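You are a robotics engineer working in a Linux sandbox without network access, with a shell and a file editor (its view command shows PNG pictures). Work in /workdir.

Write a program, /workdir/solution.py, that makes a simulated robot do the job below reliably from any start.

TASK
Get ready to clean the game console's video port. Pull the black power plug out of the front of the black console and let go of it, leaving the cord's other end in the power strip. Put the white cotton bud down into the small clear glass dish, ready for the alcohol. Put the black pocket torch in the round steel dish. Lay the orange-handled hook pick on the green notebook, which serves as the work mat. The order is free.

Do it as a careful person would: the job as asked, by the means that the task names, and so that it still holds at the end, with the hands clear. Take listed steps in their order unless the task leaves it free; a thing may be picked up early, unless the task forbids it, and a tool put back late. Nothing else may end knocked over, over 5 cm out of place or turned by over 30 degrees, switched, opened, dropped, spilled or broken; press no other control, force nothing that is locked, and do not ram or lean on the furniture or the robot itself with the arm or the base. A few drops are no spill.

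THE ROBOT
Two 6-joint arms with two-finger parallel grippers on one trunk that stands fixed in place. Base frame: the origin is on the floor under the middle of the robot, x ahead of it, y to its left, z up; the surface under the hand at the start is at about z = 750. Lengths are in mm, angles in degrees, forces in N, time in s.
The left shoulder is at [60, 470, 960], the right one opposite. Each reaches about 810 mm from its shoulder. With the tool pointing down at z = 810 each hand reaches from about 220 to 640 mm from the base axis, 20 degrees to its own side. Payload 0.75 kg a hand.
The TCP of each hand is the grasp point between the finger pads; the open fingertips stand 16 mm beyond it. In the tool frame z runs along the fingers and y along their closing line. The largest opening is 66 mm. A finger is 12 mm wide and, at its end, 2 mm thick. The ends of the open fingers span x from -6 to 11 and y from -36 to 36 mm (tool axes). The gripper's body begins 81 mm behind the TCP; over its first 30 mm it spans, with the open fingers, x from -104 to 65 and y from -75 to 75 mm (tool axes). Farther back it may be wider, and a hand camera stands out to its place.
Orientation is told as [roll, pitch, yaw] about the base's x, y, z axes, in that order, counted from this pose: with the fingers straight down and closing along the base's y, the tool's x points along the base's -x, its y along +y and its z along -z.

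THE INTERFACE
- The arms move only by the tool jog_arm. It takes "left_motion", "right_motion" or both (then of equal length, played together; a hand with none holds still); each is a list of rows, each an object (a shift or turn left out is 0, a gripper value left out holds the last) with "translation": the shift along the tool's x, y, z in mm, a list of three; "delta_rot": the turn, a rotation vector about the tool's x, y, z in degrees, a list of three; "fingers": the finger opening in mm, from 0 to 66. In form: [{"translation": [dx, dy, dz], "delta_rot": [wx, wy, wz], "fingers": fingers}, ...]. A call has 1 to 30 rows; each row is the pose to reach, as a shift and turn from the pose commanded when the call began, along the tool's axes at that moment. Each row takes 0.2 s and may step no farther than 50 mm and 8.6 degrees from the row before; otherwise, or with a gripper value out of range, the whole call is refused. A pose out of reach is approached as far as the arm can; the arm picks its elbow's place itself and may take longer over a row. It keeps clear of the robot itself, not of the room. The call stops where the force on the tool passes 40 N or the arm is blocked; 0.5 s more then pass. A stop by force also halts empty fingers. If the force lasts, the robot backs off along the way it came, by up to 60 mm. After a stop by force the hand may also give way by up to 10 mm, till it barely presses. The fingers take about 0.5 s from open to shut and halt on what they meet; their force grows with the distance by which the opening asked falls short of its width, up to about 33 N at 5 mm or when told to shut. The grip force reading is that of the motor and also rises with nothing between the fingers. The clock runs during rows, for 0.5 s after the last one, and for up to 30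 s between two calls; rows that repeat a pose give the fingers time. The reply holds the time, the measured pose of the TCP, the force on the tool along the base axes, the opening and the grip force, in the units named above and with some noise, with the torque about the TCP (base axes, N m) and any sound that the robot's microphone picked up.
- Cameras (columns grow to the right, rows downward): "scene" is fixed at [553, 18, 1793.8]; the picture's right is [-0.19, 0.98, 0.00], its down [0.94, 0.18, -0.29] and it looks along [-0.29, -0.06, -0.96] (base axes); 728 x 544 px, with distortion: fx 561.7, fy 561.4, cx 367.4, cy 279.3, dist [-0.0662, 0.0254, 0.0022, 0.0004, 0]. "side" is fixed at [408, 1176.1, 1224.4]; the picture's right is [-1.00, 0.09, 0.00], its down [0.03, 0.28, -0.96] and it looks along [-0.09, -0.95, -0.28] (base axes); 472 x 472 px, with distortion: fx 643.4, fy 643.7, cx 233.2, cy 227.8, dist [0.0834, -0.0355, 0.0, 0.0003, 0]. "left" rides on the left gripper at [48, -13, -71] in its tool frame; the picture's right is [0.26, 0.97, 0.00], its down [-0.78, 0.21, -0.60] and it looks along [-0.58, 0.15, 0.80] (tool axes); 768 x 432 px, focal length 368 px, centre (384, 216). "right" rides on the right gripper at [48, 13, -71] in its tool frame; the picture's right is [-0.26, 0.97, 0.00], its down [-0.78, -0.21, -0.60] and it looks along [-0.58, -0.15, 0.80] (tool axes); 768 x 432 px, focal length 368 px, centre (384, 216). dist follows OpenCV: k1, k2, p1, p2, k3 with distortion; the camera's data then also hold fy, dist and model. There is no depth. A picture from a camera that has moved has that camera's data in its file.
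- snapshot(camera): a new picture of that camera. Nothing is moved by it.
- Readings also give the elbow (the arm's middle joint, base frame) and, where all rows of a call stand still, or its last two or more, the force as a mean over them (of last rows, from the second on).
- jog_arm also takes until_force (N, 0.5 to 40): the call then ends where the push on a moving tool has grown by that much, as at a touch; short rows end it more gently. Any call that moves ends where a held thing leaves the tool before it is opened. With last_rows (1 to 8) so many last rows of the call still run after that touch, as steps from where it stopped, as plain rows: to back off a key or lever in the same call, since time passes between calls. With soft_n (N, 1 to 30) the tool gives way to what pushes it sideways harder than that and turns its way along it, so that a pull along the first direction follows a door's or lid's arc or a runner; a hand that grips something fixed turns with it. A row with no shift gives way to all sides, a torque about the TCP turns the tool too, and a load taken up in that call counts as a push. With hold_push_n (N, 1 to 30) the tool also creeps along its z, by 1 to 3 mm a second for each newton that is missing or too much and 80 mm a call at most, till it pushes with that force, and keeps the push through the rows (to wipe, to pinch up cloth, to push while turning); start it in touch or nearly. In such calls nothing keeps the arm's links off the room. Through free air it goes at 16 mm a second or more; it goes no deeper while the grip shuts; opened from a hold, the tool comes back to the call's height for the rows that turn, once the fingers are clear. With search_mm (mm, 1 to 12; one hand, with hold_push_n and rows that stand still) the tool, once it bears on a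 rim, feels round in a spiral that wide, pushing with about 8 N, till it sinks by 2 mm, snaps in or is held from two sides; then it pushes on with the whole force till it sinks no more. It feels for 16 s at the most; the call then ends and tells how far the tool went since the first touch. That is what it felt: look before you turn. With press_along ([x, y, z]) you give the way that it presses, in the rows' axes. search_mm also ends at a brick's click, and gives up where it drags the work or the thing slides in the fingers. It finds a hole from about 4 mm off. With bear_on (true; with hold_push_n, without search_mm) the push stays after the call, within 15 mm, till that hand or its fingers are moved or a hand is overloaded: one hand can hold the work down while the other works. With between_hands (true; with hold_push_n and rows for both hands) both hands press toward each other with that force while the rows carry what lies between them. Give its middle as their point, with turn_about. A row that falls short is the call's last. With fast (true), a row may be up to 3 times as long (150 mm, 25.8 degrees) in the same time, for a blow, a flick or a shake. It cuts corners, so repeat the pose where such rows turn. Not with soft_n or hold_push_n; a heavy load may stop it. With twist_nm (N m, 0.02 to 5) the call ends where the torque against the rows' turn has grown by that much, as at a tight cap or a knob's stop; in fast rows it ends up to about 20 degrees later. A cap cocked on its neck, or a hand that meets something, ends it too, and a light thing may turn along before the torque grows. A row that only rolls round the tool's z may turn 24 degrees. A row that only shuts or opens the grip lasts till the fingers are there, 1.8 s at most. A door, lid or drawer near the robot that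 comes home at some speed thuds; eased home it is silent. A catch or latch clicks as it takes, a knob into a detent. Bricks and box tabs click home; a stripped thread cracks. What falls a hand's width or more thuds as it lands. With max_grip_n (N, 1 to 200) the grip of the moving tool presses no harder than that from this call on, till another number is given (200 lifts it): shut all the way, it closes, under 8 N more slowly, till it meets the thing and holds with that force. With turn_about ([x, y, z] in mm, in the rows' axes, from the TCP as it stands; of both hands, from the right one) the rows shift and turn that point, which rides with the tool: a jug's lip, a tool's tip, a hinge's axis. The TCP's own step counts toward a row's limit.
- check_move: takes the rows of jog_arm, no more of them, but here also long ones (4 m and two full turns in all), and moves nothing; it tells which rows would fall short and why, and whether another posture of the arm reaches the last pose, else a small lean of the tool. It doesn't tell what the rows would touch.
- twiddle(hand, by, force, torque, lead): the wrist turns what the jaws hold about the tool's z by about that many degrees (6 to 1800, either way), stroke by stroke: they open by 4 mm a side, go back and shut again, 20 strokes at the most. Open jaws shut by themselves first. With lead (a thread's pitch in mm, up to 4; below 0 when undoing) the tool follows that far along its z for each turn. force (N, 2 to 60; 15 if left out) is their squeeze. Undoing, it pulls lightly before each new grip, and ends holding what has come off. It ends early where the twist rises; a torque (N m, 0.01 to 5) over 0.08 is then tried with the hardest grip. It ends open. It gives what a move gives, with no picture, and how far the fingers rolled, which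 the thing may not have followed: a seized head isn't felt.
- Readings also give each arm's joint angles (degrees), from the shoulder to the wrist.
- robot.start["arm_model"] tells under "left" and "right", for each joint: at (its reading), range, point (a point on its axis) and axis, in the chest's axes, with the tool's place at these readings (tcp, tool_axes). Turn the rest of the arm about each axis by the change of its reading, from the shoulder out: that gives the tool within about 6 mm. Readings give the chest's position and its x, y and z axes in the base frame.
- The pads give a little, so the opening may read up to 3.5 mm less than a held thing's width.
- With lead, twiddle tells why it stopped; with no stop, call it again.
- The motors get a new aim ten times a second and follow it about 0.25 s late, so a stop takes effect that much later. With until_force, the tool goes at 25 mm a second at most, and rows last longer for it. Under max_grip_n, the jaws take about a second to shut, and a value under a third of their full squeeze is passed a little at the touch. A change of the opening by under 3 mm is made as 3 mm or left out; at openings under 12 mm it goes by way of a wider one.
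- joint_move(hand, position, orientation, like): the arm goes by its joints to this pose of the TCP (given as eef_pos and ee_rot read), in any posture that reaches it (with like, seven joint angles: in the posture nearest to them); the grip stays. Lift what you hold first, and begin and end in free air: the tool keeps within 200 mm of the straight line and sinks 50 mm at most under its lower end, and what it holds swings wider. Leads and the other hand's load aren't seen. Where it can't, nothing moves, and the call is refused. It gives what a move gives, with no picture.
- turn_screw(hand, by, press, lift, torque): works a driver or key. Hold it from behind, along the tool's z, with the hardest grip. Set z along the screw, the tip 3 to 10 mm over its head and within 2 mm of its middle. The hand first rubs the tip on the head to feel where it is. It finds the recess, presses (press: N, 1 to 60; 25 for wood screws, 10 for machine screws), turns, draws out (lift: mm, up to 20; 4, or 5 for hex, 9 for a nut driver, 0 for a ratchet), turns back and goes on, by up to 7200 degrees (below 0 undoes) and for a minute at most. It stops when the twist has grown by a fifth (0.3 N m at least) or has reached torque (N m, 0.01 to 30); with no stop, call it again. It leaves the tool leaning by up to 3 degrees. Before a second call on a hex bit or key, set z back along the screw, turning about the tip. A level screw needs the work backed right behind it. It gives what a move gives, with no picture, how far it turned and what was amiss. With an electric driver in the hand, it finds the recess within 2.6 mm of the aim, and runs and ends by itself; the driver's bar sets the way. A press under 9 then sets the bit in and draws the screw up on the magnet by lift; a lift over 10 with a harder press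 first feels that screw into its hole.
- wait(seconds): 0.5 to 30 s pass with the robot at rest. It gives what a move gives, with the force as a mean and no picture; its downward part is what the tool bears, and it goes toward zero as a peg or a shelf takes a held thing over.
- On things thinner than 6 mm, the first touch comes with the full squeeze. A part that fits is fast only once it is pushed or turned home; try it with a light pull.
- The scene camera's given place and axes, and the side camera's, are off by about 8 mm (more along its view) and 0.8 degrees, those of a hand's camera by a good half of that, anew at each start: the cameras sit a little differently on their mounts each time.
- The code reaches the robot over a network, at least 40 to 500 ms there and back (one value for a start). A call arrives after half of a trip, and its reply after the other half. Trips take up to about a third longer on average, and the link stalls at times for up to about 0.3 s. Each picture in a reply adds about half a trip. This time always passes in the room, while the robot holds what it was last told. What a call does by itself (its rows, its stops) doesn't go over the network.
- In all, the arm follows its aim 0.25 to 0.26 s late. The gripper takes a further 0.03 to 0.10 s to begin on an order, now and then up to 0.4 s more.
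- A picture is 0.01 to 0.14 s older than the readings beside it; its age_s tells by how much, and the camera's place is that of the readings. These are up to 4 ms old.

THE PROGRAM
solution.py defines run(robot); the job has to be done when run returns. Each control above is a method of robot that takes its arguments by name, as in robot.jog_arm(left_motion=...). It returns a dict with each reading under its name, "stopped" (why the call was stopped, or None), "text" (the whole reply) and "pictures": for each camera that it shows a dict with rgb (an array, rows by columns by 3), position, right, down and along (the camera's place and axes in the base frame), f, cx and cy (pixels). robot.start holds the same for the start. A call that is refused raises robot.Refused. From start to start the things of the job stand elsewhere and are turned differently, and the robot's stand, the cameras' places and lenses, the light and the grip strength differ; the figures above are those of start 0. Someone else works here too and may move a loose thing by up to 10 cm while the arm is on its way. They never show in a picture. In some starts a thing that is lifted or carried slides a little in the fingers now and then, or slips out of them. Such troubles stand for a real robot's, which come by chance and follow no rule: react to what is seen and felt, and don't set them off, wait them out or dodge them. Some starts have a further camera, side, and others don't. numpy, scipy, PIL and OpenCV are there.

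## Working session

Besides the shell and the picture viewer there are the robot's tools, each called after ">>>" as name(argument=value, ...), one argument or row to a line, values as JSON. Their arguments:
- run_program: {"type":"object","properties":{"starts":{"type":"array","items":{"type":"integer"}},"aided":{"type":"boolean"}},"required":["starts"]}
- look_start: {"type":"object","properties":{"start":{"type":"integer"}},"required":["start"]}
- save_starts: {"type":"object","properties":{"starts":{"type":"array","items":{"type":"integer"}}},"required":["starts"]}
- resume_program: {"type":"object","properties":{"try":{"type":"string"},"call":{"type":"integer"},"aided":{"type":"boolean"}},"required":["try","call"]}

Start 0 reads:
time_s: 0.0
left_eef_pos: [282.9, 64.1, 1044.3]
left_ee_rot: [0.7, 0.3, -0.1]
left_wrist_force: [0.7, 0.0, 0.0]
left_ft_torque: [-0.07, -0.03, -0.03]
left_finger_gap: 66.0
left_gripper_force: 0.0
left_joint angles: [61.2, 21.8, 0.0, 63.0, 0.0, 96.0, 61.1]
left_elbow: [140.0, 323.8, 1215.9]
right_eef_pos: [429.5, -386.9, 1082.5]
right_ee_rot: [-0.1, 0.5, 0.1]
right_wrist_force: [-0.2, 0.4, -0.1]
right_ft_torque: [0.01, 0.04, -0.03]
right_finger_gap: 66.0
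right_gripper_force: 0.0
right_joint angles: [12.7, 4.4, 0.0, 80.3, 0.0, 95.9, 12.5]
right_elbow: [140.1, -452.1, 1255.0]
chest position: [-0.2, 0.1, 960.0]
chest axes: [[1.0, -0.0002, 0.0], [0.0002, 1.0, 0.0], [0.0, 0.0, 1.0]]
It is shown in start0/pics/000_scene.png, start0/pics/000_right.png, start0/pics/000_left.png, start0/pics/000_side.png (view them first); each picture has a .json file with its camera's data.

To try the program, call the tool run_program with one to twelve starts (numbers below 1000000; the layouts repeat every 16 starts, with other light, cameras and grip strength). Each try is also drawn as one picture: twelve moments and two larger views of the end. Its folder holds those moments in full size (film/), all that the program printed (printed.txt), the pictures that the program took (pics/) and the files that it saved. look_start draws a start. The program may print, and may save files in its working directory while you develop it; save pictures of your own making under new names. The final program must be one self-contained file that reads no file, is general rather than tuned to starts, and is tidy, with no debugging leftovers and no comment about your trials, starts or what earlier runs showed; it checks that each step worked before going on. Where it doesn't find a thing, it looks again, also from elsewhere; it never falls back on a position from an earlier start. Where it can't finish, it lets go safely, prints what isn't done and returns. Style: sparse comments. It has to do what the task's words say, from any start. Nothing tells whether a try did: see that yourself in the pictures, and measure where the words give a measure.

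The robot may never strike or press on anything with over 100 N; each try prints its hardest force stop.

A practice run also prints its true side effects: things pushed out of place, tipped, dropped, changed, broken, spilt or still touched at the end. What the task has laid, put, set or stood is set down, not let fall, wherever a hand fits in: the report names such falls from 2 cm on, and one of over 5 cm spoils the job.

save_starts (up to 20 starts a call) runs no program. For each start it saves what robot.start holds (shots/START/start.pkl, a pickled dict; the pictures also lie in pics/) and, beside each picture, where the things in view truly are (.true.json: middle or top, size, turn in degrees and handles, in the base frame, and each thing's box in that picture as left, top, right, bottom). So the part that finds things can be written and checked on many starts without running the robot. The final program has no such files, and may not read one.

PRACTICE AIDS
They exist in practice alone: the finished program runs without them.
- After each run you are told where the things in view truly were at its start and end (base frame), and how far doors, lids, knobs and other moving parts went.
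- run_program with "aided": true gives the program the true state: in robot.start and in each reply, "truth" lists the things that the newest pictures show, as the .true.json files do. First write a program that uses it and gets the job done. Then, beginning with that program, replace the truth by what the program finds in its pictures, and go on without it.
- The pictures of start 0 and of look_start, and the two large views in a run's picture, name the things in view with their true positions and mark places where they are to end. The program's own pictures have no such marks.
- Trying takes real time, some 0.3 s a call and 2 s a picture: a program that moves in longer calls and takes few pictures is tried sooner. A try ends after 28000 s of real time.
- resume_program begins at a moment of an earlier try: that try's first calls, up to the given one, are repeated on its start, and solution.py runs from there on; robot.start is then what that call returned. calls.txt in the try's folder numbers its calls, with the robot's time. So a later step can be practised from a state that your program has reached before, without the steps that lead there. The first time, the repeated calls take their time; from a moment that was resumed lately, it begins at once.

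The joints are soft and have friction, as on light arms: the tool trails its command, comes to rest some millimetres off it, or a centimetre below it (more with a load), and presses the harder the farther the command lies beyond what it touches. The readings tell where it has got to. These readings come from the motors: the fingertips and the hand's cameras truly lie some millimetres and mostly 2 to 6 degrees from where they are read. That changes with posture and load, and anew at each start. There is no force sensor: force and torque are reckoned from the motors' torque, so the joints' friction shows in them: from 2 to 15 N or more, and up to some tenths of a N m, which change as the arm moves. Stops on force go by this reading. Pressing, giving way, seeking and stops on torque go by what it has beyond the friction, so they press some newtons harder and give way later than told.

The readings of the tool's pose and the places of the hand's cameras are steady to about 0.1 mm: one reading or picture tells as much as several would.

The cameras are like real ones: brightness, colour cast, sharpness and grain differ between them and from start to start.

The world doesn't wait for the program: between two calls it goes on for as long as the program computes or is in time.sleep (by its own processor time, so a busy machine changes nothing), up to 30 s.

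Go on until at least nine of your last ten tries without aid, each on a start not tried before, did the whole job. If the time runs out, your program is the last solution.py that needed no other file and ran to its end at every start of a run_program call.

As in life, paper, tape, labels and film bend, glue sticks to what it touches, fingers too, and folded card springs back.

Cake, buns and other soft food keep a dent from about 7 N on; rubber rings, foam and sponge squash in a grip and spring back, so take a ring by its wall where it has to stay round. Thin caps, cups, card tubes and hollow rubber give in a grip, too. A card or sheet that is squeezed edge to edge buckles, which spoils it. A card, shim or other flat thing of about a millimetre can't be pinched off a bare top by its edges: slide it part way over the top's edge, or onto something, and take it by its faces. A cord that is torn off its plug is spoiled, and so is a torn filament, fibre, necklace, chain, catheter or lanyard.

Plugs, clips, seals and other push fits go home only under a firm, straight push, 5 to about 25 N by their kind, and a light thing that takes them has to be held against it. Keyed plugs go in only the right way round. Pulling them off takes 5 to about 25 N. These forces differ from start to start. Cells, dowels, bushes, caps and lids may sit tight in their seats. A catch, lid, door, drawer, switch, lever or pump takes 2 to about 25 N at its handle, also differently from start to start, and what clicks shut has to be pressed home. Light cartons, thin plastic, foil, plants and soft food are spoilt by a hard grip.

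```bash
cd /workdir; ls -laR . | head -50; cat start0/pics/*.json; nproc; free -g; python3 -V; pip list 2>/dev/null
```

```text
.:
total 16
drwxr-xr-x  4 agent agent 4096 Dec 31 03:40 .
drwxr-xr-x 22 root  root  4096 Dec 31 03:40 ..
drwxr-xr-x  2 agent agent 4096 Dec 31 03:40 pics
drwxr-xr-x  3 agent agent 4096 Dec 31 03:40 start0

./pics:
total 8
drwxr-xr-x 2 agent agent 4096 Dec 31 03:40 .
drwxr-xr-x 4 agent agent 4096 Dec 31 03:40 ..

./start0:
total 12
drwxr-xr-x 3 agent agent 4096 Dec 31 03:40 .
drwxr-xr-x 4 agent agent 4096 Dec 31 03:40 ..
drwxr-xr-x 2 agent agent 4096 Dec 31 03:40 pics

./start0/pics:
total 1720
drwxr-xr-x 2 agent agent   4096 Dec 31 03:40 .
drwxr-xr-x 3 agent agent   4096 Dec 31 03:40 ..
-rw-r--r-- 1 agent agent    195 Jan  1  1970 000_left.json
-rw-r--r-- 1 agent agent 500332 Jan  1  1970 000_left.png
-rw-r--r-- 1 agent agent    199 Jan  1  1970 000_right.json
-rw-r--r-- 1 agent agent 455235 Jan  1  1970 000_right.png
-rw-r--r-- 1 agent agent    273 Jan  1  1970 000_scene.json
-rw-r--r-- 1 agent agent 460924 Jan  1  1970 000_scene.png
-rw-r--r-- 1 agent agent    272 Jan  1  1970 000_side.json
-rw-r--r-- 1 agent agent 309544 Jan  1  1970 000_side.png
{"position": [234.7, 51.1, 1114.9], "right": [-0.2532, 0.9674, 0.0114], "down": [0.7789, 0.1968, 0.5953], "along": [0.5737, 0.1596, -0.8033], "f": 368.5, "cx": 384.0, "cy": 216.0, "age_s": 0.031}{"position": [382.6, -373.2, 1153.3], "right": [0.2554, 0.9668, -0.0044], "down": [0.7808, -0.2036, 0.5907], "along": [0.5702, -0.1544, -0.8069], "f": 368.5, "cx": 384.0, "cy": 216.0, "age_s": 0.049}{"position": [553.0, 18.0, 1793.8], "right": [-0.1905, 0.9817, 0.0], "down": [0.9393, 0.1823, -0.2906], "along": [-0.2853, -0.0554, -0.9568], "f": 561.7, "cx": 367.4, "cy": 279.3, "fy": 561.4, "dist": [-0.0662, 0.0254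, 0.0022, 0.0004, 0], "model": "radial", "age_s": 0.032}{"position": [408.0, 1176.1, 1224.4], "right": [-0.9956, 0.0937, 0.0], "down": [0.0266, 0.2826, -0.9589], "along": [-0.0898, -0.9546, -0.2839], "f": 643.4, "cx": 233.2, "cy": 227.8, "fy": 643.7, "dist": [0.0834, -0.0355, 0.0, 0.0003, 0], "model": "radial", "age_s": 0.035}2
               total        used        free      shared  buff/cache   available
Mem:               3           0           3           0           0           3
Swap:              0           0           0
Python 3.13.15
```

View /workdir/start0/pics/000_scene.png

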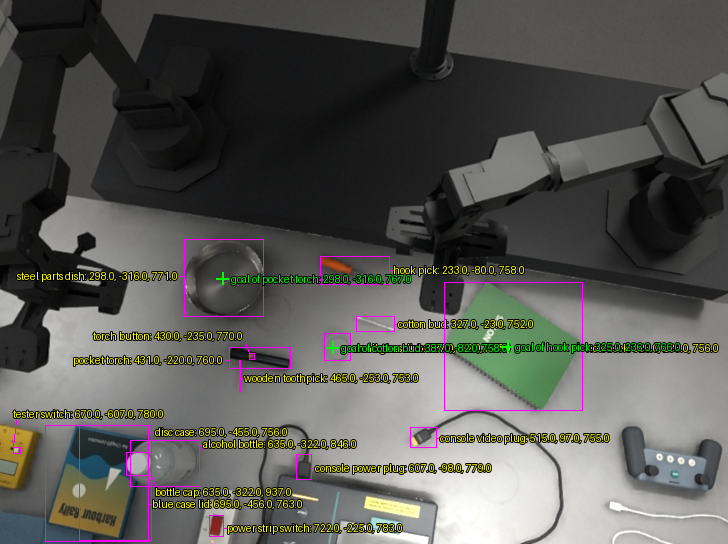

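View /workdir/start0/pics/000_right.png

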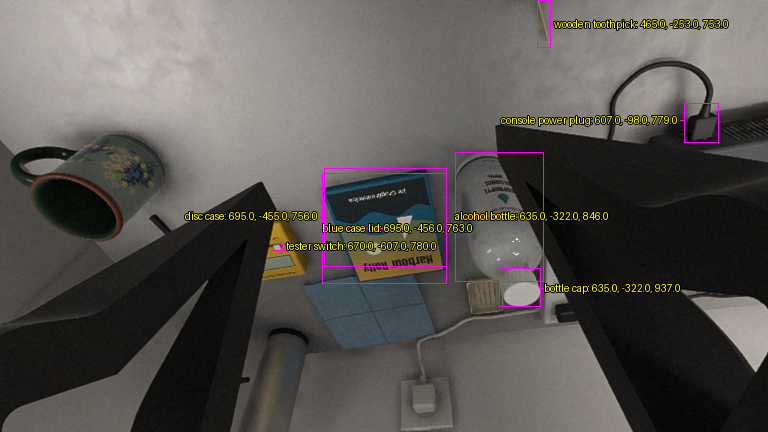

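View /workdir/start0/pics/000_left.png

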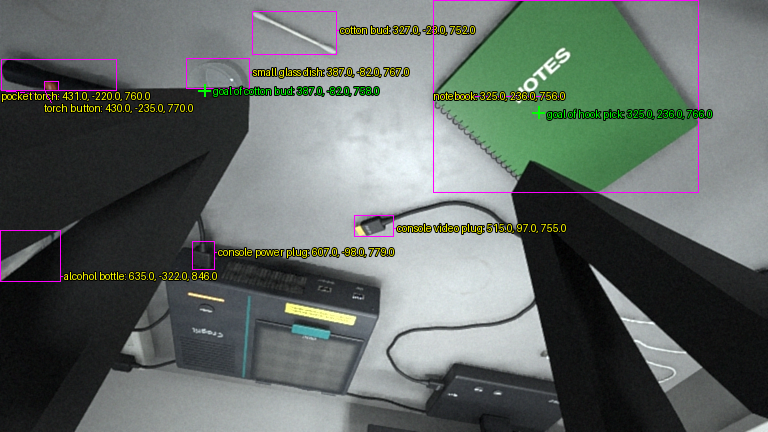

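View /workdir/start0/pics/000_side.png

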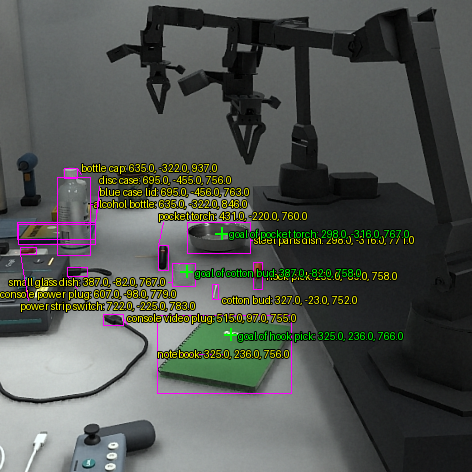

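>>> save_starts(
  starts=[0,1,2,3,4,5,6,7,8,9,10,11,12,13,14,15],
)

```text
shots/0: start.pkl, pics/000_scene.true.json, pics/000_right.true.json, pics/000_left.true.json, pics/000_side.true.json
shots/1: start.pkl, pics/000_scene.true.json, pics/000_right.true.json, pics/000_left.true.json, pics/000_side.true.json
shots/2: start.pkl, pics/000_scene.true.json, pics/000_right.true.json, pics/000_left.true.json, pics/000_side.true.json
shots/3: start.pkl, pics/000_scene.true.json, pics/000_right.true.json, pics/000_left.true.json, pics/000_side.true.json
shots/4: start.pkl, pics/000_scene.true.json, pics/000_right.true.json, pics/000_left.true.json, pics/000_side.true.json
shots/5: start.pkl, pics/000_scene.true.json, pics/000_right.true.json, pics/000_left.true.json, pics/000_side.true.json
shots/6: start.pkl, pics/000_scene.true.json, pics/000_right.true.json, pics/000_left.true.json, pics/000_side.true.json
shots/7: start.pkl, pics/000_scene.true.json, pics/000_right.true.json, pics/000_left.true.json, pics/000_side.true.json
shots/8: start.pkl, pics/000_scene.true.json, pics/000_right.true.json, pics/000_left.true.json, pics/000_side.true.json
shots/9: start.pkl, pics/000_scene.true.json, pics/000_right.true.json, pics/000_left.true.json, pics/000_side.true.json
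shots/10: start.pkl, pics/000_scene.true.json, pics/000_right.true.json, pics/000_left.true.json, pics/000_side.true.json
shots/11: start.pkl, pics/000_scene.true.json, pics/000_right.true.json, pics/000_left.true.json, pics/000_side.true.json
shots/12: start.pkl, pics/000_scene.true.json, pics/000_right.true.json, pics/000_left.true.json, pics/000_side.true.json
shots/13: start.pkl, pics/000_scene.true.json, pics/000_right.true.json, pics/000_left.true.json, pics/000_side.true.json
shots/14: start.pkl, pics/000_scene.true.json, pics/000_right.true.json, pics/000_left.true.json, pics/000_side.true.json
shots/15: start.pkl, pics/000_scene.true.json, pics/000_right.true.json, pics/000_left.true.json, pics/000_side.true.json
```

```bash
cd /workdir; ls shots/0/pics; cat shots/0/pics/000_scene.true.json; echo; python3 -c "
import pickle,numpy as np
s=pickle.load(open('shots/0/start.pkl','rb'))
for k,v in s.items():
    if k=='pictures':
        for c,p in v.items(): print(c,{a:(b if a!='rgb' else b.shape) for a,b in p.items()})
    else: print(k,v)
import cv2,scipy,PIL; print(cv2.__version__,scipy.__version__,np.__version__)
"; python3 -c "import matplotlib" ; python3 -c "import torch"; python3 -c "import sklearn"; which gcc g++ cc
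```

```text
000_left.json
000_left.png
000_left.true.json
000_right.json
000_right.png
000_right.true.json
000_scene.json
000_scene.png
000_scene.true.json
000_side.json
000_side.png
000_side.true.json
{"time_s": 0.0, "things": [{"name": "console power plug", "centre": [607.0, -98.0, 779.0], "size": [22.0, 14.0, 51.0], "yaw": -90.0, "tilt": 90, "foot_top_z": [772.0, 786.0], "box": [296, 454, 311, 479]}, {"name": "cotton bud", "centre": [327.0, -23.0, 752.0], "size": [76.0, 5.0, 5.0], "yaw": -99.0, "tilt": 0, "foot_top_z": [750.0, 755.0], "box": [356, 316, 394, 331]}, {"name": "small glass dish", "centre": [387.0, -82.0, 767.0], "size": [47.0, 46.0, 34.0], "yaw": 152.0, "tilt": 0, "foot_top_z": [750.0, 784.0], "box": [324, 333, 350, 360]}, {"name": "pocket torch", "centre": [431.0, -220.0, 760.0], "size": [110.0, 22.0, 22.0], "yaw": -91.0, "tilt": 2, "foot_top_z": [748.0, 773.0], "box": [229, 347, 290, 368]}, {"name": "steel parts dish", "centre": [298.0, -316.0, 771.0], "size": [150.0, 146.0, 42.0], "yaw": 102.0, "tilt": 0, "foot_top_z": [750.0, 792.0], "box": [184, 239, 263, 316]}, {"name": "hook pick", "centre": [233.0, -80.0, 758.0], "size": [136.0, 23.0, 17.0], "yaw": 79.0, "tilt": 0, "foot_top_z": [750.0, 767.0], "box": [320, 256, 389, 284]}, {"name": "notebook", "centre": [325.0, 236.0, 756.0], "size": [155.0, 210.0, 13.0], "yaw": 155.0, "tilt": 0, "foot_top_z": [750.0, 763.0], "box": [444, 282, 582, 410]}, {"name": "bottle cap", "centre": [635.0, -322.0, 937.0], "size": [30.0, 30.0, 18.0], "yaw": -102.0, "tilt": 0, "foot_top_z": [929.0, 946.0], "box": [126, 452, 151, 475]}, {"name": "alcohol bottle", "centre": [635.0, -322.0, 846.0], "size": [68.0, 67.0, 193.0], "yaw": -102.0, "tilt": 0, "foot_top_z": [750.0, 943.0], "box": [130, 440, 199, 486]}, {"name": "torch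 button", "centre": [430.0, -235.0, 770.0], "handles": [[430.0, -235.0, 772.0]], "moves": "slides", "axis": [0.02, -0.02, -1.0], "now": -0.0, "shut_open": [0.0, 2.0], "box": [249, 353, 254, 359]}, {"name": "wooden toothpick", "centre": [465.0, -253.0, 753.0], "size": [65.0, 2.0, 2.0], "yaw": 13.0, "tilt": 6, "foot_top_z": [749.0, 758.0], "box": [239, 360, 240, 391]}, {"name": "console video plug", "centre": [515.0, 97.0, 755.0], "size": [20.0, 10.0, 48.0], "yaw": -140.0, "tilt": 90, "foot_top_z": [750.0, 760.0], "box": [410, 427, 436, 447]}, {"name": "blue case lid", "centre": [695.0, -456.0, 763.0], "handles": [[695.0, -523.0, 763.0]], "moves": "turns", "axis": [-1.0, 0.0, 0.0], "pivot": [695.0, -387.0, 762.0], "now": -0.0, "shut_open": [0.0, 178.0], "box": [45, 425, 148, 541]}, {"name": "disc case", "centre": [695.0, -455.0, 756.0], "size": [135.0, 171.0, 12.0], "yaw": -90.0, "tilt": 0, "foot_top_z": [750.0, 762.0], "box": [79, 425, 151, 540]}, {"name": "tester switch", "centre": [670.0, -607.0, 780.0], "handles": [[670.0, -607.0, 782.0]], "moves": "slides", "axis": [0.0, -1.0, 0.0], "now": 0.0, "shut_open": [0.0, 12.0], "box": [13, 447, 20, 453]}, {"name": "power strip switch", "centre": [722.0, -225.0, 783.0], "handles": [[723.0, -225.0, 787.0]], "moves": "turns", "axis": [0.0, 1.0, 0.0], "pivot": [722.0, -225.0, 782.0], "now": 12.0, "shut_open": [-12.0, 12.0], "box": [209, 515, 223, 536]}]}
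stopped None
text time_s: 0.0
left_eef_pos: [282.9, 64.1, 1044.3]
left_ee_rot: [0.7, 0.3, -0.1]
left_wrist_force: [0.7, 0.0, 0.0]
left_ft_torque: [-0.07, -0.03, -0.03]
left_finger_gap: 66.0
left_gripper_force: 0.0
left_joint angles: [61.2, 21.8, 0.0, 63.0, 0.0, 96.0, 61.1]
left_elbow: [140.0, 323.8, 1215.9]
right_eef_pos: [429.5, -386.9, 1082.5]
right_ee_rot: [-0.1, 0.5, 0.1]
right_wrist_force: [-0.2, 0.4, -0.1]
right_ft_torque: [0.01, 0.04, -0.03]
right_finger_gap: 66.0
right_gripper_force: 0.0
right_joint angles: [12.7, 4.4, 0.0, 80.3, 0.0, 95.9, 12.5]
right_elbow: [140.1, -452.1, 1255.0]
chest position: [-0.2, 0.1, 960.0]
chest axes: [[1.0, -0.0002, 0.0], [0.0002, 1.0, 0.0], [0.0, 0.0, 1.0]]
time_s 0.0
left_eef_pos [282.9, 64.1, 1044.3]
left_ee_rot [0.7, 0.3, -0.1]
left_wrist_force [0.7, 0.0, 0.0]
left_ft_torque [-0.07, -0.03, -0.03]
left_finger_gap 66.0
left_gripper_force 0.0
left_joint angles [61.2, 21.8, 0.0, 63.0, 0.0, 96.0, 61.1]
left_elbow [140.0, 323.8, 1215.9]
right_eef_pos [429.5, -386.9, 1082.5]
right_ee_rot [-0.1, 0.5, 0.1]
right_wrist_force [-0.2, 0.4, -0.1]
right_ft_torque [0.01, 0.04, -0.03]
right_finger_gap 66.0
right_gripper_force 0.0
right_joint angles [12.7, 4.4, 0.0, 80.3, 0.0, 95.9, 12.5]
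right_elbow [140.1, -452.1, 1255.0]
chest position [-0.2, 0.1, 960.0]
chest axes [[1.0, -0.0002, 0.0], [0.0002, 1.0, 0.0], [0.0, 0.0, 1.0]]
scene {'position': array([ 553. ,   18. , 1793.8]), 'right': array([-0.1905,  0.9817,  0.    ]), 'down': array([ 0.9393,  0.1823, -0.2906]), 'along': array([-0.2853, -0.0554, -0.9568]), 'f': 561.7, 'cx': 367.4, 'cy': 279.3, 'fy': 561.4, 'dist': array([-0.0662,  0.0254,  0.0022,  0.0004,  0.    ]), 'model': 'radial', 'age_s': 0.032, 'rgb': (544, 728, 3)}
right {'position': array([ 382.6, -373.2, 1153.3]), 'right': array([ 0.2554,  0.9668, -0.0044]), 'down': array([ 0.7808, -0.2036,  0.5907]), 'along': array([ 0.5702, -0.1544, -0.8069]), 'f': 368.5, 'cx': 384.0, 'cy': 216.0, 'age_s': 0.049, 'rgb': (432, 768, 3)}
left {'position': array([ 234.7,   51.1, 1114.9]), 'right': array([-0.2532,  0.9674,  0.0114]), 'down': array([0.7789, 0.1968, 0.5953]), 'along': array([ 0.5737,  0.1596, -0.8033]), 'f': 368.5, 'cx': 384.0, 'cy': 216.0, 'age_s': 0.031, 'rgb': (432, 768, 3)}
side {'position': array([ 408. , 1176.1, 1224.4]), 'right': array([-0.9956,  0.0937,  0.    ]), 'down': array([ 0.0266,  0.2826, -0.9589]), 'along': array([-0.0898, -0.9546, -0.2839]), 'f': 643.4, 'cx': 233.2, 'cy': 227.8, 'fy': 643.7, 'dist': array([ 0.0834, -0.0355,  0.    ,  0.0003,  0.    ]), 'model': 'radial', 'age_s': 0.035, 'rgb': (472, 472, 3)}
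arm_model {'left': {'at': [61.22, 21.79, 0.0, 62.96, 0.0, 95.99, 61.08], 'range': [[-175.0, 175.0], [-104.0, 70.0], [0.0, 0.0], [2.0, 178.0], [-175.0, 175.0], [-105.0, 126.0], [-175.0, 175.0]], 'point': [[60.0, 470.0, -48.0], [60.0, 470.0, 0.0], [60.0, 470.0, 0.0], [140.2, 323.9, 256.4], [236.1, 149.3, 274.7], [284.1, 62.1, 283.9], [283.4, 63.3, 179.2]], 'axis': [[0.0, 0.0, -1.0], [0.8765, 0.4814, 0.0], [0.0, 0.0, 0.0], [0.8765, 0.4814, 0.0], [-0.4794, 0.8728, -0.0915], [0.8765, 0.4814, 0.0], [0.0062, -0.0114, 0.9999]], 'slides': [False, False, False, False, False, False, False], 'tcp': [282.9, 64.3, 84.2], 'tool_axes': [[-1.0, 0.0016, 0.0055], [0.0017, 0.9999, 0.0113], [-0.0055, 0.0114, -0.9999]]}, 'right': {'at': [12.69, 4.39, 0.0, 80.3, 0.01, 95.9, 12.53], 'range': [[-175.0, 175.0], [-104.0, 70.0], [0.0, 0.0], [2.0, 178.0], [-175.0, 175.0], [-105.0, 126.0], [-175.0, 175.0]], 'point': [[60.0, -470.0, -48.1], [60.0, -470.0, 0.0], [60.0, -470.0, 0.0], [140.3, -451.9, 294.6], [334.6, -408.2, 313.1], [431.8, -386.3, 322.3], [430.7, -386.5, 217.6]], 'axis': [[0.0, 0.0, 1.0], [-0.2196, 0.9756, 0.0], [0.0, 0.0, 0.0], [-0.2196, 0.9756, 0.0], [0.9714, 0.2187, 0.0926], [-0.2196, 0.9756, 0.0001], [-0.0101, -0.0022, -0.9999]], 'slides': [False, False, False, False, False, False, False], 'tcp': [429.8, -386.7, 122.6], 'tool_axes': [[-1.0, -0.0019, 0.0093], [-0.002, 1.0, -0.0021], [-0.0093, -0.0022, -1.0]]}}
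4.12.0 1.16.1 2.3.5Traceback (most recent call last):
  File "<string>", line 1, in <module>
    import matplotlib
ModuleNotFoundError: No module named 'matplotlib'
Traceback (most recent call last):
  File "<string>", line 1, in <module>
    import torch
ModuleNotFoundError: No module named 'torch'
Traceback (most recent call last):
  File "<string>", line 1, in <module>
    import sklearn
ModuleNotFoundError: No module named 'sklearn'
which: no gcc in (/usr/local/sbin:/usr/local/bin:/usr/sbin:/usr/bin:/sbin:/bin)
which: no g++ in (/usr/local/sbin:/usr/local/bin:/usr/sbin:/usr/bin:/sbin:/bin)
which: no cc in (/usr/local/sbin:/usr/local/bin:/usr/sbin:/usr/bin:/sbin:/bin)
```

```bash
cd /workdir; mkdir -p dev view; cat > dev/common.py <<'E'
import pickle, json, glob, numpy as np, cv2
def load(s):
    return pickle.load(open(f'/workdir/shots/{s}/start.pkl','rb'))
def truth(s):
    T={}
    for f in glob.glob(f'/workdir/shots/{s}/pics/*.true.json'):
        for t in json.load(open(f))['things']: T.setdefault(t['name'],t)
    return T
def save(name,rgb): cv2.imwrite(f'/workdir/view/{name}.png',np.ascontiguousarray(rgb[...,::-1]))
def grid(ims,n):
    h=max(i.shape[0] for i in ims); w=max(i.shape[1] for i in ims)
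    ims=[np.pad(i,((0,h-i.shape[0]),(0,w-i.shape[1]),(0,0))) for i in ims]
    while len(ims)%n: ims.append(np.zeros_like(ims[0]))
    return np.vstack([np.hstack(ims[i:i+n]) for i in range(0,len(ims),n)])
E
cd dev; python3 -c "
from common import *
for k in range(4):
    save(f'sc{k}',grid([load(s)['pictures']['scene']['rgb'] for s in range(4*k,4*k+4)],2))
for n in ['console power plug','cotton bud','small glass dish','pocket torch','steel parts dish','hook pick','notebook','wooden toothpick','alcohol bottle','console video plug']:
    print(n)
    for s in range(16):
        t=truth(s).get(n)
        print('  ',s,t and (t['centre'],t['size'],t['yaw'],t['tilt'],t['foot_top_z']))
for s in range(16):
    d=load(s); print(s,d['left_eef_pos'],d['right_eef_pos'],list(d['pictures']),d['pictures']['scene']['position'],d['pictures']['scene']['rgb'].shape,d['chest position'])
print(set(n for s in range(16) for n in truth(s)))
"
```

```text
console power plug
   0 ([607.0, -98.0, 779.0], [22.0, 14.0, 51.0], -90.0, 90, [772.0, 786.0])
   1 ([607.0, -98.0, 779.0], [22.0, 14.0, 51.0], -90.0, 90, [772.0, 786.0])
   2 ([657.0, -148.0, 779.0], [22.0, 14.0, 51.0], -90.0, 90, [772.0, 786.0])
   3 ([657.0, -148.0, 779.0], [22.0, 14.0, 51.0], -90.0, 90, [772.0, 786.0])
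   4 ([607.0, -98.0, 779.0], [22.0, 14.0, 51.0], -90.0, 90, [772.0, 786.0])
   5 ([657.0, -148.0, 779.0], [22.0, 14.0, 51.0], -90.0, 90, [772.0, 786.0])
   6 ([607.0, -198.0, 779.0], [22.0, 14.0, 51.0], -90.0, 90, [772.0, 786.0])
   7 ([657.0, -248.0, 779.0], [22.0, 14.0, 51.0], -90.0, 90, [772.0, 786.0])
   8 ([657.0, -198.0, 779.0], [22.0, 14.0, 51.0], -90.0, 90, [772.0, 786.0])
   9 ([607.0, -98.0, 779.0], [22.0, 14.0, 51.0], -90.0, 90, [772.0, 786.0])
   10 ([657.0, -148.0, 779.0], [22.0, 14.0, 51.0], -90.0, 90, [772.0, 786.0])
   11 ([607.0, -248.0, 779.0], [22.0, 14.0, 51.0], -90.0, 90, [772.0, 786.0])
   12 ([607.0, -198.0, 779.0], [22.0, 14.0, 51.0], -90.0, 90, [772.0, 786.0])
   13 ([657.0, -148.0, 779.0], [22.0, 14.0, 51.0], -90.0, 90, [772.0, 786.0])
   14 ([607.0, -98.0, 779.0], [22.0, 14.0, 51.0], -90.0, 90, [772.0, 786.0])
   15 ([657.0, -98.0, 779.0], [22.0, 14.0, 51.0], -90.0, 90, [772.0, 786.0])
cotton bud
   0 ([327.0, -23.0, 752.0], [76.0, 5.0, 5.0], -99.0, 0, [750.0, 755.0])
   1 ([314.0, 52.0, 752.0], [76.0, 5.0, 5.0], -20.0, 0, [750.0, 755.0])
   2 ([405.0, 8.0, 752.0], [76.0, 5.0, 5.0], -65.0, 0, [750.0, 755.0])
   3 ([276.0, 23.0, 752.0], [76.0, 5.0, 5.0], 110.0, 0, [750.0, 755.0])
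   4 ([379.0, -11.0, 752.0], [76.0, 5.0, 5.0], -137.0, 0, [750.0, 755.0])
   5 ([290.0, -4.0, 752.0], [76.0, 5.0, 5.0], -136.0, 0, [750.0, 755.0])
   6 ([407.0, -88.0, 752.0], [76.0, 5.0, 5.0], 158.0, 0, [750.0, 755.0])
   7 ([298.0, -165.0, 752.0], [76.0, 5.0, 5.0], 23.0, 0, [750.0, 755.0])
   8 ([408.0, 14.0, 752.0], [76.0, 5.0, 5.0], -46.0, 0, [750.0, 755.0])
   9 ([420.0, 79.0, 752.0], [76.0, 5.0, 5.0], -74.0, 0, [750.0, 755.0])
   10 ([443.0, 53.0, 752.0], [76.0, 5.0, 5.0], 95.0, 0, [750.0, 755.0])
   11 ([436.0, -72.0, 752.0], [76.0, 5.0, 5.0], -142.0, 0, [750.0, 755.0])
   12 ([399.0, -42.0, 752.0], [76.0, 5.0, 5.0], -148.0, 0, [750.0, 755.0])
   13 ([407.0, -134.0, 752.0], [76.0, 5.0, 5.0], 86.0, 0, [750.0, 755.0])
   14 ([349.0, 60.0, 752.0], [76.0, 5.0, 5.0], -109.0, 0, [750.0, 755.0])
   15 ([473.0, 40.0, 752.0], [76.0, 5.0, 5.0], 170.0, 0, [750.0, 755.0])
small glass dish
   0 ([387.0, -82.0, 767.0], [47.0, 46.0, 34.0], 152.0, 0, [750.0, 784.0])
   1 ([489.0, -17.0, 767.0], [47.0, 46.0, 34.0], 123.0, 0, [750.0, 784.0])
   2 ([323.0, -141.0, 767.0], [47.0, 46.0, 34.0], 73.0, 0, [750.0, 784.0])
   3 ([488.0, -101.0, 767.0], [47.0, 46.0, 34.0], -133.0, 0, [750.0, 784.0])
   4 ([385.0, -96.0, 767.0], [47.0, 46.0, 34.0], -76.0, 0, [750.0, 784.0])
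   5 ([529.0, -232.0, 767.0], [47.0, 46.0, 34.0], 94.0, 0, [750.0, 784.0])
   6 ([362.0, -194.0, 767.0], [47.0, 46.0, 34.0], 41.0, 0, [750.0, 784.0])
   7 ([485.0, -186.0, 767.0], [47.0, 46.0, 34.0], -104.0, 0, [750.0, 784.0])
   8 ([473.0, -194.0, 767.0], [47.0, 46.0, 34.0], 61.0, 0, [750.0, 784.0])
   9 ([404.0, -83.0, 767.0], [47.0, 46.0, 34.0], 71.0, 0, [750.0, 784.0])
   10 ([534.0, -211.0, 767.0], [47.0, 46.0, 34.0], 12.0, 0, [750.0, 784.0])
   11 ([343.0, -267.0, 767.0], [47.0, 46.0, 34.0], -109.0, 0, [750.0, 784.0])
   12 ([422.0, -188.0, 767.0], [47.0, 46.0, 34.0], 46.0, 0, [750.0, 784.0])
   13 ([514.0, -124.0, 767.0], [47.0, 46.0, 34.0], -159.0, 0, [750.0, 784.0])
   14 ([490.0, -59.0, 767.0], [47.0, 46.0, 34.0], -76.0, 0, [750.0, 784.0])
   15 ([375.0, -77.0, 767.0], [47.0, 46.0, 34.0], -118.0, 0, [750.0, 784.0])
pocket torch
   0 ([431.0, -220.0, 760.0], [110.0, 22.0, 22.0], -91.0, 2, [748.0, 773.0])
   1 ([431.0, -220.0, 760.0], [110.0, 22.0, 22.0], -91.0, 2, [748.0, 773.0])
   2 ([481.0, -270.0, 760.0], [110.0, 22.0, 22.0], -91.0, 2, [748.0, 773.0])
   3 ([481.0, -270.0, 760.0], [110.0, 22.0, 22.0], -91.0, 2, [748.0, 773.0])
   4 ([431.0, -220.0, 760.0], [110.0, 22.0, 22.0], -91.0, 2, [748.0, 773.0])
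   5 ([481.0, -270.0, 760.0], [110.0, 22.0, 22.0], -91.0, 2, [748.0, 773.0])
   6 ([431.0, -320.0, 760.0], [110.0, 22.0, 22.0], -91.0, 2, [748.0, 773.0])
   7 ([481.0, -370.0, 760.0], [110.0, 22.0, 22.0], -91.0, 2, [748.0, 773.0])
   8 ([481.0, -320.0, 760.0], [110.0, 22.0, 22.0], -91.0, 2, [748.0, 773.0])
   9 ([431.0, -220.0, 760.0], [110.0, 22.0, 22.0], -91.0, 2, [748.0, 773.0])
   10 ([481.0, -270.0, 760.0], [110.0, 22.0, 22.0], -91.0, 2, [748.0, 773.0])
   11 ([431.0, -370.0, 760.0], [110.0, 22.0, 22.0], -91.0, 2, [748.0, 773.0])
   12 ([431.0, -320.0, 760.0], [110.0, 22.0, 22.0], -91.0, 2, [748.0, 773.0])
   13 ([481.0, -270.0, 760.0], [110.0, 22.0, 22.0], -91.0, 2, [748.0, 773.0])
   14 ([431.0, -220.0, 760.0], [110.0, 22.0, 22.0], -91.0, 2, [748.0, 773.0])
   15 ([481.0, -220.0, 760.0], [110.0, 22.0, 22.0], -91.0, 2, [748.0, 773.0])
steel parts dish
   0 ([298.0, -316.0, 771.0], [150.0, 146.0, 42.0], 102.0, 0, [750.0, 792.0])
   1 ([309.0, -276.0, 771.0], [150.0, 146.0, 42.0], 96.0, 0, [750.0, 792.0])
   2 ([339.0, -387.0, 771.0], [150.0, 146.0, 42.0], 56.0, 0, [750.0, 792.0])
   3 ([314.0, -403.0, 771.0], [150.0, 146.0, 42.0], 77.0, 0, [750.0, 792.0])
   4 ([261.0, -214.0, 771.0], [150.0, 146.0, 42.0], -97.0, 0, [750.0, 792.0])
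   5 ([336.0, -340.0, 771.0], [150.0, 146.0, 42.0], -34.0, 0, [750.0, 792.0])
   6 ([302.0, -417.0, 771.0], [150.0, 146.0, 42.0], 7.0, 0, [750.0, 792.0])
   7 ([351.0, -372.0, 771.0], [150.0, 146.0, 42.0], -101.0, 0, [750.0, 792.0])
   8 ([352.0, -347.0, 771.0], [150.0, 146.0, 42.0], 14.0, 0, [750.0, 792.0])
   9 ([269.0, -202.0, 771.0], [150.0, 146.0, 42.0], 94.0, 0, [750.0, 792.0])
   10 ([329.0, -322.0, 771.0], [150.0, 146.0, 42.0], -56.0, 0, [750.0, 792.0])
   11 ([297.0, -427.0, 771.0], [150.0, 146.0, 42.0], -172.0, 0, [750.0, 792.0])
   12 ([324.0, -443.0, 771.0], [150.0, 146.0, 42.0], -3.0, 0, [750.0, 792.0])
   13 ([368.0, -329.0, 771.0], [150.0, 146.0, 42.0], 87.0, 0, [750.0, 792.0])
   14 ([285.0, -336.0, 771.0], [150.0, 146.0, 42.0], 77.0, 0, [750.0, 792.0])
   15 ([329.0, -323.0, 771.0], [150.0, 146.0, 42.0], -56.0, 0, [750.0, 792.0])
hook pick
   0 ([233.0, -80.0, 758.0], [136.0, 23.0, 17.0], 79.0, 0, [750.0, 767.0])
   1 ([346.0, -73.0, 758.0], [136.0, 23.0, 17.0], 31.0, 0, [750.0, 767.0])
   2 ([386.0, -214.0, 758.0], [136.0, 23.0, 17.0], 172.0, 0, [750.0, 767.0])
   3 ([341.0, -158.0, 758.0], [136.0, 23.0, 17.0], 63.0, 0, [750.0, 767.0])
   4 ([224.0, -1.0, 758.0], [136.0, 23.0, 17.0], -101.0, 0, [750.0, 767.0])
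   5 ([362.0, -130.0, 758.0], [136.0, 23.0, 17.0], -17.0, 0, [750.0, 767.0])
   6 ([249.0, -132.0, 758.0], [136.0, 23.0, 17.0], 179.0, 0, [750.0, 767.0])
   7 ([326.0, -240.0, 758.0], [136.0, 23.0, 17.0], -168.0, 0, [750.0, 767.0])
   8 ([388.0, -90.0, 758.0], [136.0, 23.0, 17.0], 4.0, 0, [750.0, 767.0])
   9 ([240.0, 15.0, 758.0], [136.0, 23.0, 17.0], -90.0, 0, [750.0, 767.0])
   10 ([445.0, -88.0, 758.0], [136.0, 23.0, 17.0], -130.0, 0, [750.0, 767.0])
   11 ([261.0, -123.0, 758.0], [136.0, 23.0, 17.0], 167.0, 0, [750.0, 767.0])
   12 ([254.0, -110.0, 758.0], [136.0, 23.0, 17.0], 47.0, 0, [750.0, 767.0])
   13 ([362.0, 5.0, 758.0], [136.0, 23.0, 17.0], -24.0, 0, [750.0, 767.0])
   14 ([274.0, 20.0, 758.0], [136.0, 23.0, 17.0], -57.0, 0, [750.0, 767.0])
   15 ([309.0, -74.0, 758.0], [136.0, 23.0, 17.0], 91.0, 0, [750.0, 767.0])
notebook
   0 ([325.0, 236.0, 756.0], [155.0, 210.0, 13.0], 155.0, 0, [750.0, 763.0])
   1 ([349.0, 267.0, 756.0], [155.0, 210.0, 13.0], -178.0, 0, [750.0, 763.0])
   2 ([337.0, 211.0, 756.0], [155.0, 210.0, 13.0], -86.0, 0, [750.0, 763.0])
   3 ([344.0, 175.0, 756.0], [155.0, 210.0, 13.0], -80.0, 0, [750.0, 763.0])
   4 ([303.0, 284.0, 756.0], [155.0, 210.0, 13.0], 89.0, 0, [750.0, 763.0])
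   5 ([356.0, 166.0, 756.0], [155.0, 210.0, 13.0], 102.0, 0, [750.0, 763.0])
   6 ([307.0, 75.0, 756.0], [155.0, 210.0, 13.0], 26.0, 0, [750.0, 763.0])
   7 ([404.0, 124.0, 756.0], [155.0, 210.0, 13.0], 10.0, 0, [750.0, 763.0])
   8 ([341.0, 225.0, 756.0], [155.0, 210.0, 13.0], 15.0, 0, [750.0, 763.0])
   9 ([304.0, 298.0, 756.0], [155.0, 210.0, 13.0], 164.0, 0, [750.0, 763.0])
   10 ([306.0, 118.0, 756.0], [155.0, 210.0, 13.0], 180.0, 0, [750.0, 763.0])
   11 ([334.0, 147.0, 756.0], [155.0, 210.0, 13.0], -89.0, 0, [750.0, 763.0])
   12 ([303.0, 201.0, 756.0], [155.0, 210.0, 13.0], 9.0, 0, [750.0, 763.0])
   13 ([354.0, 210.0, 756.0], [155.0, 210.0, 13.0], -82.0, 0, [750.0, 763.0])
   14 ([313.0, 237.0, 756.0], [155.0, 210.0, 13.0], 175.0, 0, [750.0, 763.0])
   15 ([333.0, 165.0, 756.0], [155.0, 210.0, 13.0], 2.0, 0, [750.0, 763.0])
wooden toothpick
   0 ([465.0, -253.0, 753.0], [65.0, 2.0, 2.0], 13.0, 6, [749.0, 758.0])
   1 ([465.0, -252.0, 753.0], [65.0, 2.0, 2.0], 13.0, 6, [749.0, 758.0])
   2 ([515.0, -303.0, 753.0], [65.0, 2.0, 2.0], 13.0, 6, [749.0, 758.0])
   3 ([515.0, -303.0, 753.0], [65.0, 2.0, 2.0], 13.0, 6, [749.0, 758.0])
   4 ([465.0, -252.0, 753.0], [65.0, 2.0, 2.0], 13.0, 6, [749.0, 758.0])
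   5 ([515.0, -303.0, 753.0], [65.0, 2.0, 2.0], 13.0, 6, [749.0, 758.0])
   6 ([465.0, -352.0, 753.0], [65.0, 2.0, 2.0], 13.0, 6, [749.0, 758.0])
   7 ([515.0, -403.0, 753.0], [65.0, 2.0, 2.0], 13.0, 6, [749.0, 758.0])
   8 ([515.0, -352.0, 753.0], [65.0, 2.0, 2.0], 13.0, 6, [749.0, 758.0])
   9 None
   10 ([515.0, -303.0, 753.0], [65.0, 2.0, 2.0], 13.0, 6, [749.0, 758.0])
   11 ([465.0, -402.0, 753.0], [65.0, 2.0, 2.0], 13.0, 6, [749.0, 758.0])
   12 ([465.0, -352.0, 753.0], [65.0, 2.0, 2.0], 13.0, 6, [749.0, 758.0])
   13 ([515.0, -302.0, 753.0], [65.0, 2.0, 2.0], 13.0, 6, [749.0, 758.0])
   14 ([465.0, -252.0, 753.0], [65.0, 2.0, 2.0], 13.0, 6, [749.0, 758.0])
   15 ([515.0, -252.0, 753.0], [65.0, 2.0, 2.0], 13.0, 6, [749.0, 758.0])
alcohol bottle
   0 ([635.0, -322.0, 846.0], [68.0, 67.0, 193.0], -102.0, 0, [750.0, 943.0])
   1 ([635.0, -322.0, 846.0], [68.0, 67.0, 193.0], -102.0, 0, [750.0, 943.0])
   2 ([685.0, -372.0, 846.0], [68.0, 67.0, 193.0], -102.0, 0, [750.0, 943.0])
   3 ([685.0, -372.0, 846.0], [68.0, 67.0, 193.0], -102.0, 0, [750.0, 943.0])
   4 None
   5 None
   6 ([635.0, -422.0, 846.0], [68.0, 67.0, 193.0], -102.0, 0, [750.0, 943.0])
   7 ([685.0, -472.0, 846.0], [68.0, 67.0, 193.0], -102.0, 0, [750.0, 943.0])
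   8 None
   9 None
   10 ([685.0, -372.0, 846.0], [68.0, 67.0, 193.0], -102.0, 0, [750.0, 943.0])
   11 ([635.0, -472.0, 846.0], [68.0, 67.0, 193.0], -102.0, 0, [750.0, 943.0])
   12 ([635.0, -422.0, 846.0], [68.0, 67.0, 193.0], -102.0, 0, [750.0, 943.0])
   13 ([685.0, -372.0, 846.0], [68.0, 67.0, 193.0], -102.0, 0, [750.0, 943.0])
   14 ([635.0, -322.0, 846.0], [68.0, 67.0, 193.0], -102.0, 0, [750.0, 943.0])
   15 ([685.0, -322.0, 846.0], [68.0, 67.0, 193.0], -102.0, 0, [750.0, 943.0])
console video plug
   0 ([515.0, 97.0, 755.0], [20.0, 10.0, 48.0], -140.0, 90, [750.0, 760.0])
   1 ([515.0, 97.0, 755.0], [20.0, 10.0, 48.0], -140.0, 90, [750.0, 760.0])
   2 ([565.0, 47.0, 755.0], [20.0, 10.0, 48.0], -140.0, 90, [750.0, 760.0])
   3 ([565.0, 47.0, 755.0], [20.0, 10.0, 48.0], -140.0, 90, [750.0, 760.0])
   4 ([515.0, 97.0, 755.0], [20.0, 10.0, 48.0], -140.0, 90, [750.0, 760.0])
   5 ([565.0, 47.0, 755.0], [20.0, 10.0, 48.0], -140.0, 90, [750.0, 760.0])
   6 ([515.0, -3.0, 755.0], [20.0, 10.0, 48.0], -140.0, 90, [750.0, 760.0])
   7 ([565.0, -53.0, 755.0], [20.0, 10.0, 48.0], -140.0, 90, [750.0, 760.0])
   8 ([565.0, -3.0, 755.0], [20.0, 10.0, 48.0], -140.0, 90, [750.0, 760.0])
   9 ([515.0, 97.0, 755.0], [20.0, 10.0, 48.0], -140.0, 90, [750.0, 760.0])
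   10 ([565.0, 47.0, 755.0], [20.0, 10.0, 48.0], -140.0, 90, [750.0, 760.0])
   11 ([515.0, -53.0, 755.0], [20.0, 10.0, 48.0], -140.0, 90, [750.0, 760.0])
   12 ([515.0, -3.0, 755.0], [20.0, 10.0, 48.0], -140.0, 90, [750.0, 760.0])
   13 ([565.0, 47.0, 755.0], [20.0, 10.0, 48.0], -140.0, 90, [750.0, 760.0])
   14 ([515.0, 97.0, 755.0], [20.0, 10.0, 48.0], -140.0, 90, [750.0, 760.0])
   15 ([565.0, 97.0, 755.0], [20.0, 10.0, 48.0], -140.0, 90, [750.0, 760.0])
0 [282.9, 64.1, 1044.3] [429.5, -386.9, 1082.5] ['scene', 'right', 'left', 'side'] [ 553.    18.  1793.8] (544, 728, 3) [-0.2, 0.1, 960.0]
1 [343.2, 89.6, 1032.2] [377.9, -246.6, 1013.8] ['scene', 'right', 'left', 'side'] [ 224.2  166.2 1767.2] (544, 728, 3) [0.3, 0.0, 960.0]
2 [353.5, 22.4, 976.3] [444.3, -405.3, 1066.6] ['scene', 'right', 'left', 'side'] [ 611.9  -89.5 1838.2] (544, 728, 3) [0.0, -0.1, 959.8]
3 [351.4, 40.5, 1001.6] [367.6, -385.4, 1092.7] ['scene', 'right', 'left', 'side'] [ -22.4 -151.5 2113.3] (544, 728, 3) [-0.1, -0.0, 959.8]
4 [343.0, 87.0, 977.4] [295.4, -748.9, 1077.2] ['scene', 'right', 'left', 'side'] [ 502.2   17.5 1935.5] (544, 728, 3) [-0.1, 0.0, 959.9]
5 [287.6, 35.9, 1054.6] [322.1, -266.8, 1071.8] ['scene', 'right', 'left', 'side'] [ 446.3 -301.4 1768. ] (544, 728, 3) [0.0, 0.0, 959.9]
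6 [288.4, -26.0, 975.1] [285.8, -373.1, 1067.0] ['scene', 'right', 'left', 'side'] [ 562.  -139.3 1786.3] (544, 728, 3) [-0.0, 0.1, 960.1]
7 [354.2, 4.0, 996.7] [339.5, -381.9, 1034.5] ['scene', 'right', 'left', 'side'] [ 650.   -10.8 1727.6] (544, 728, 3) [-0.1, -0.0, 960.0]
8 [346.5, 72.0, 977.0] [327.4, -312.0, 1077.7] ['scene', 'right', 'left', 'side'] [ 414.7   55.8 1826.6] (544, 728, 3) [-0.1, -0.1, 959.8]
9 [275.9, 90.2, 1058.6] [309.3, -733.8, 1012.4] ['scene', 'right', 'left', 'side'] [ 510.4 -144.  1980.7] (544, 728, 3) [0.1, -0.1, 960.1]
10 [353.1, 23.6, 976.0] [411.5, -290.1, 1063.8] ['scene', 'right', 'left', 'side'] [ 571.5   45.3 2127.5] (544, 728, 3) [0.0, -0.0, 960.2]
11 [354.1, -7.4, 975.9] [364.2, -472.1, 1083.0] ['scene', 'right', 'left', 'side'] [ 584.5 -247.1 1798.7] (544, 728, 3) [-0.1, 0.0, 960.0]
12 [353.0, 21.2, 975.3] [328.2, -318.8, 1089.3] ['scene', 'right', 'left', 'side'] [ 613.3 -148.9 1830.3] (544, 728, 3) [0.0, 0.0, 960.2]
13 [342.4, 89.9, 976.8] [369.6, -269.5, 1047.9] ['scene', 'right', 'left', 'side'] [ 528.3  -35.6 1805.2] (544, 728, 3) [0.0, 0.2, 959.8]
14 [347.8, 65.3, 998.4] [441.4, -279.4, 1010.0] ['scene', 'right', 'left', 'side'] [ 113.6  -95.5 1785.1] (544, 728, 3) [0.1, 0.0, 959.9]
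15 [351.1, 46.7, 1009.7] [353.8, -297.3, 1047.7] ['scene', 'right', 'left', 'side'] [ 603.    25.1 1763.7] (544, 728, 3) [-0.1, -0.0, 960.0]
{'console power button', 'tester switch', 'small glass dish', 'right stick dome', 'disc lid', 'right thumb stick', 'hook pick', 'number four button', 'video lead', 'steel parts dish', 'disc case', 'console video plug', 'torch button', 'alcohol bottle', 'number three button', 'wooden toothpick', 'pocket torch', 'flowered mug', 'bottle cap', 'console power cord', 'cotton bud', 'test button', 'blue case lid', 'notebook', 'console power plug', 'power strip switch', 'game console'}
```

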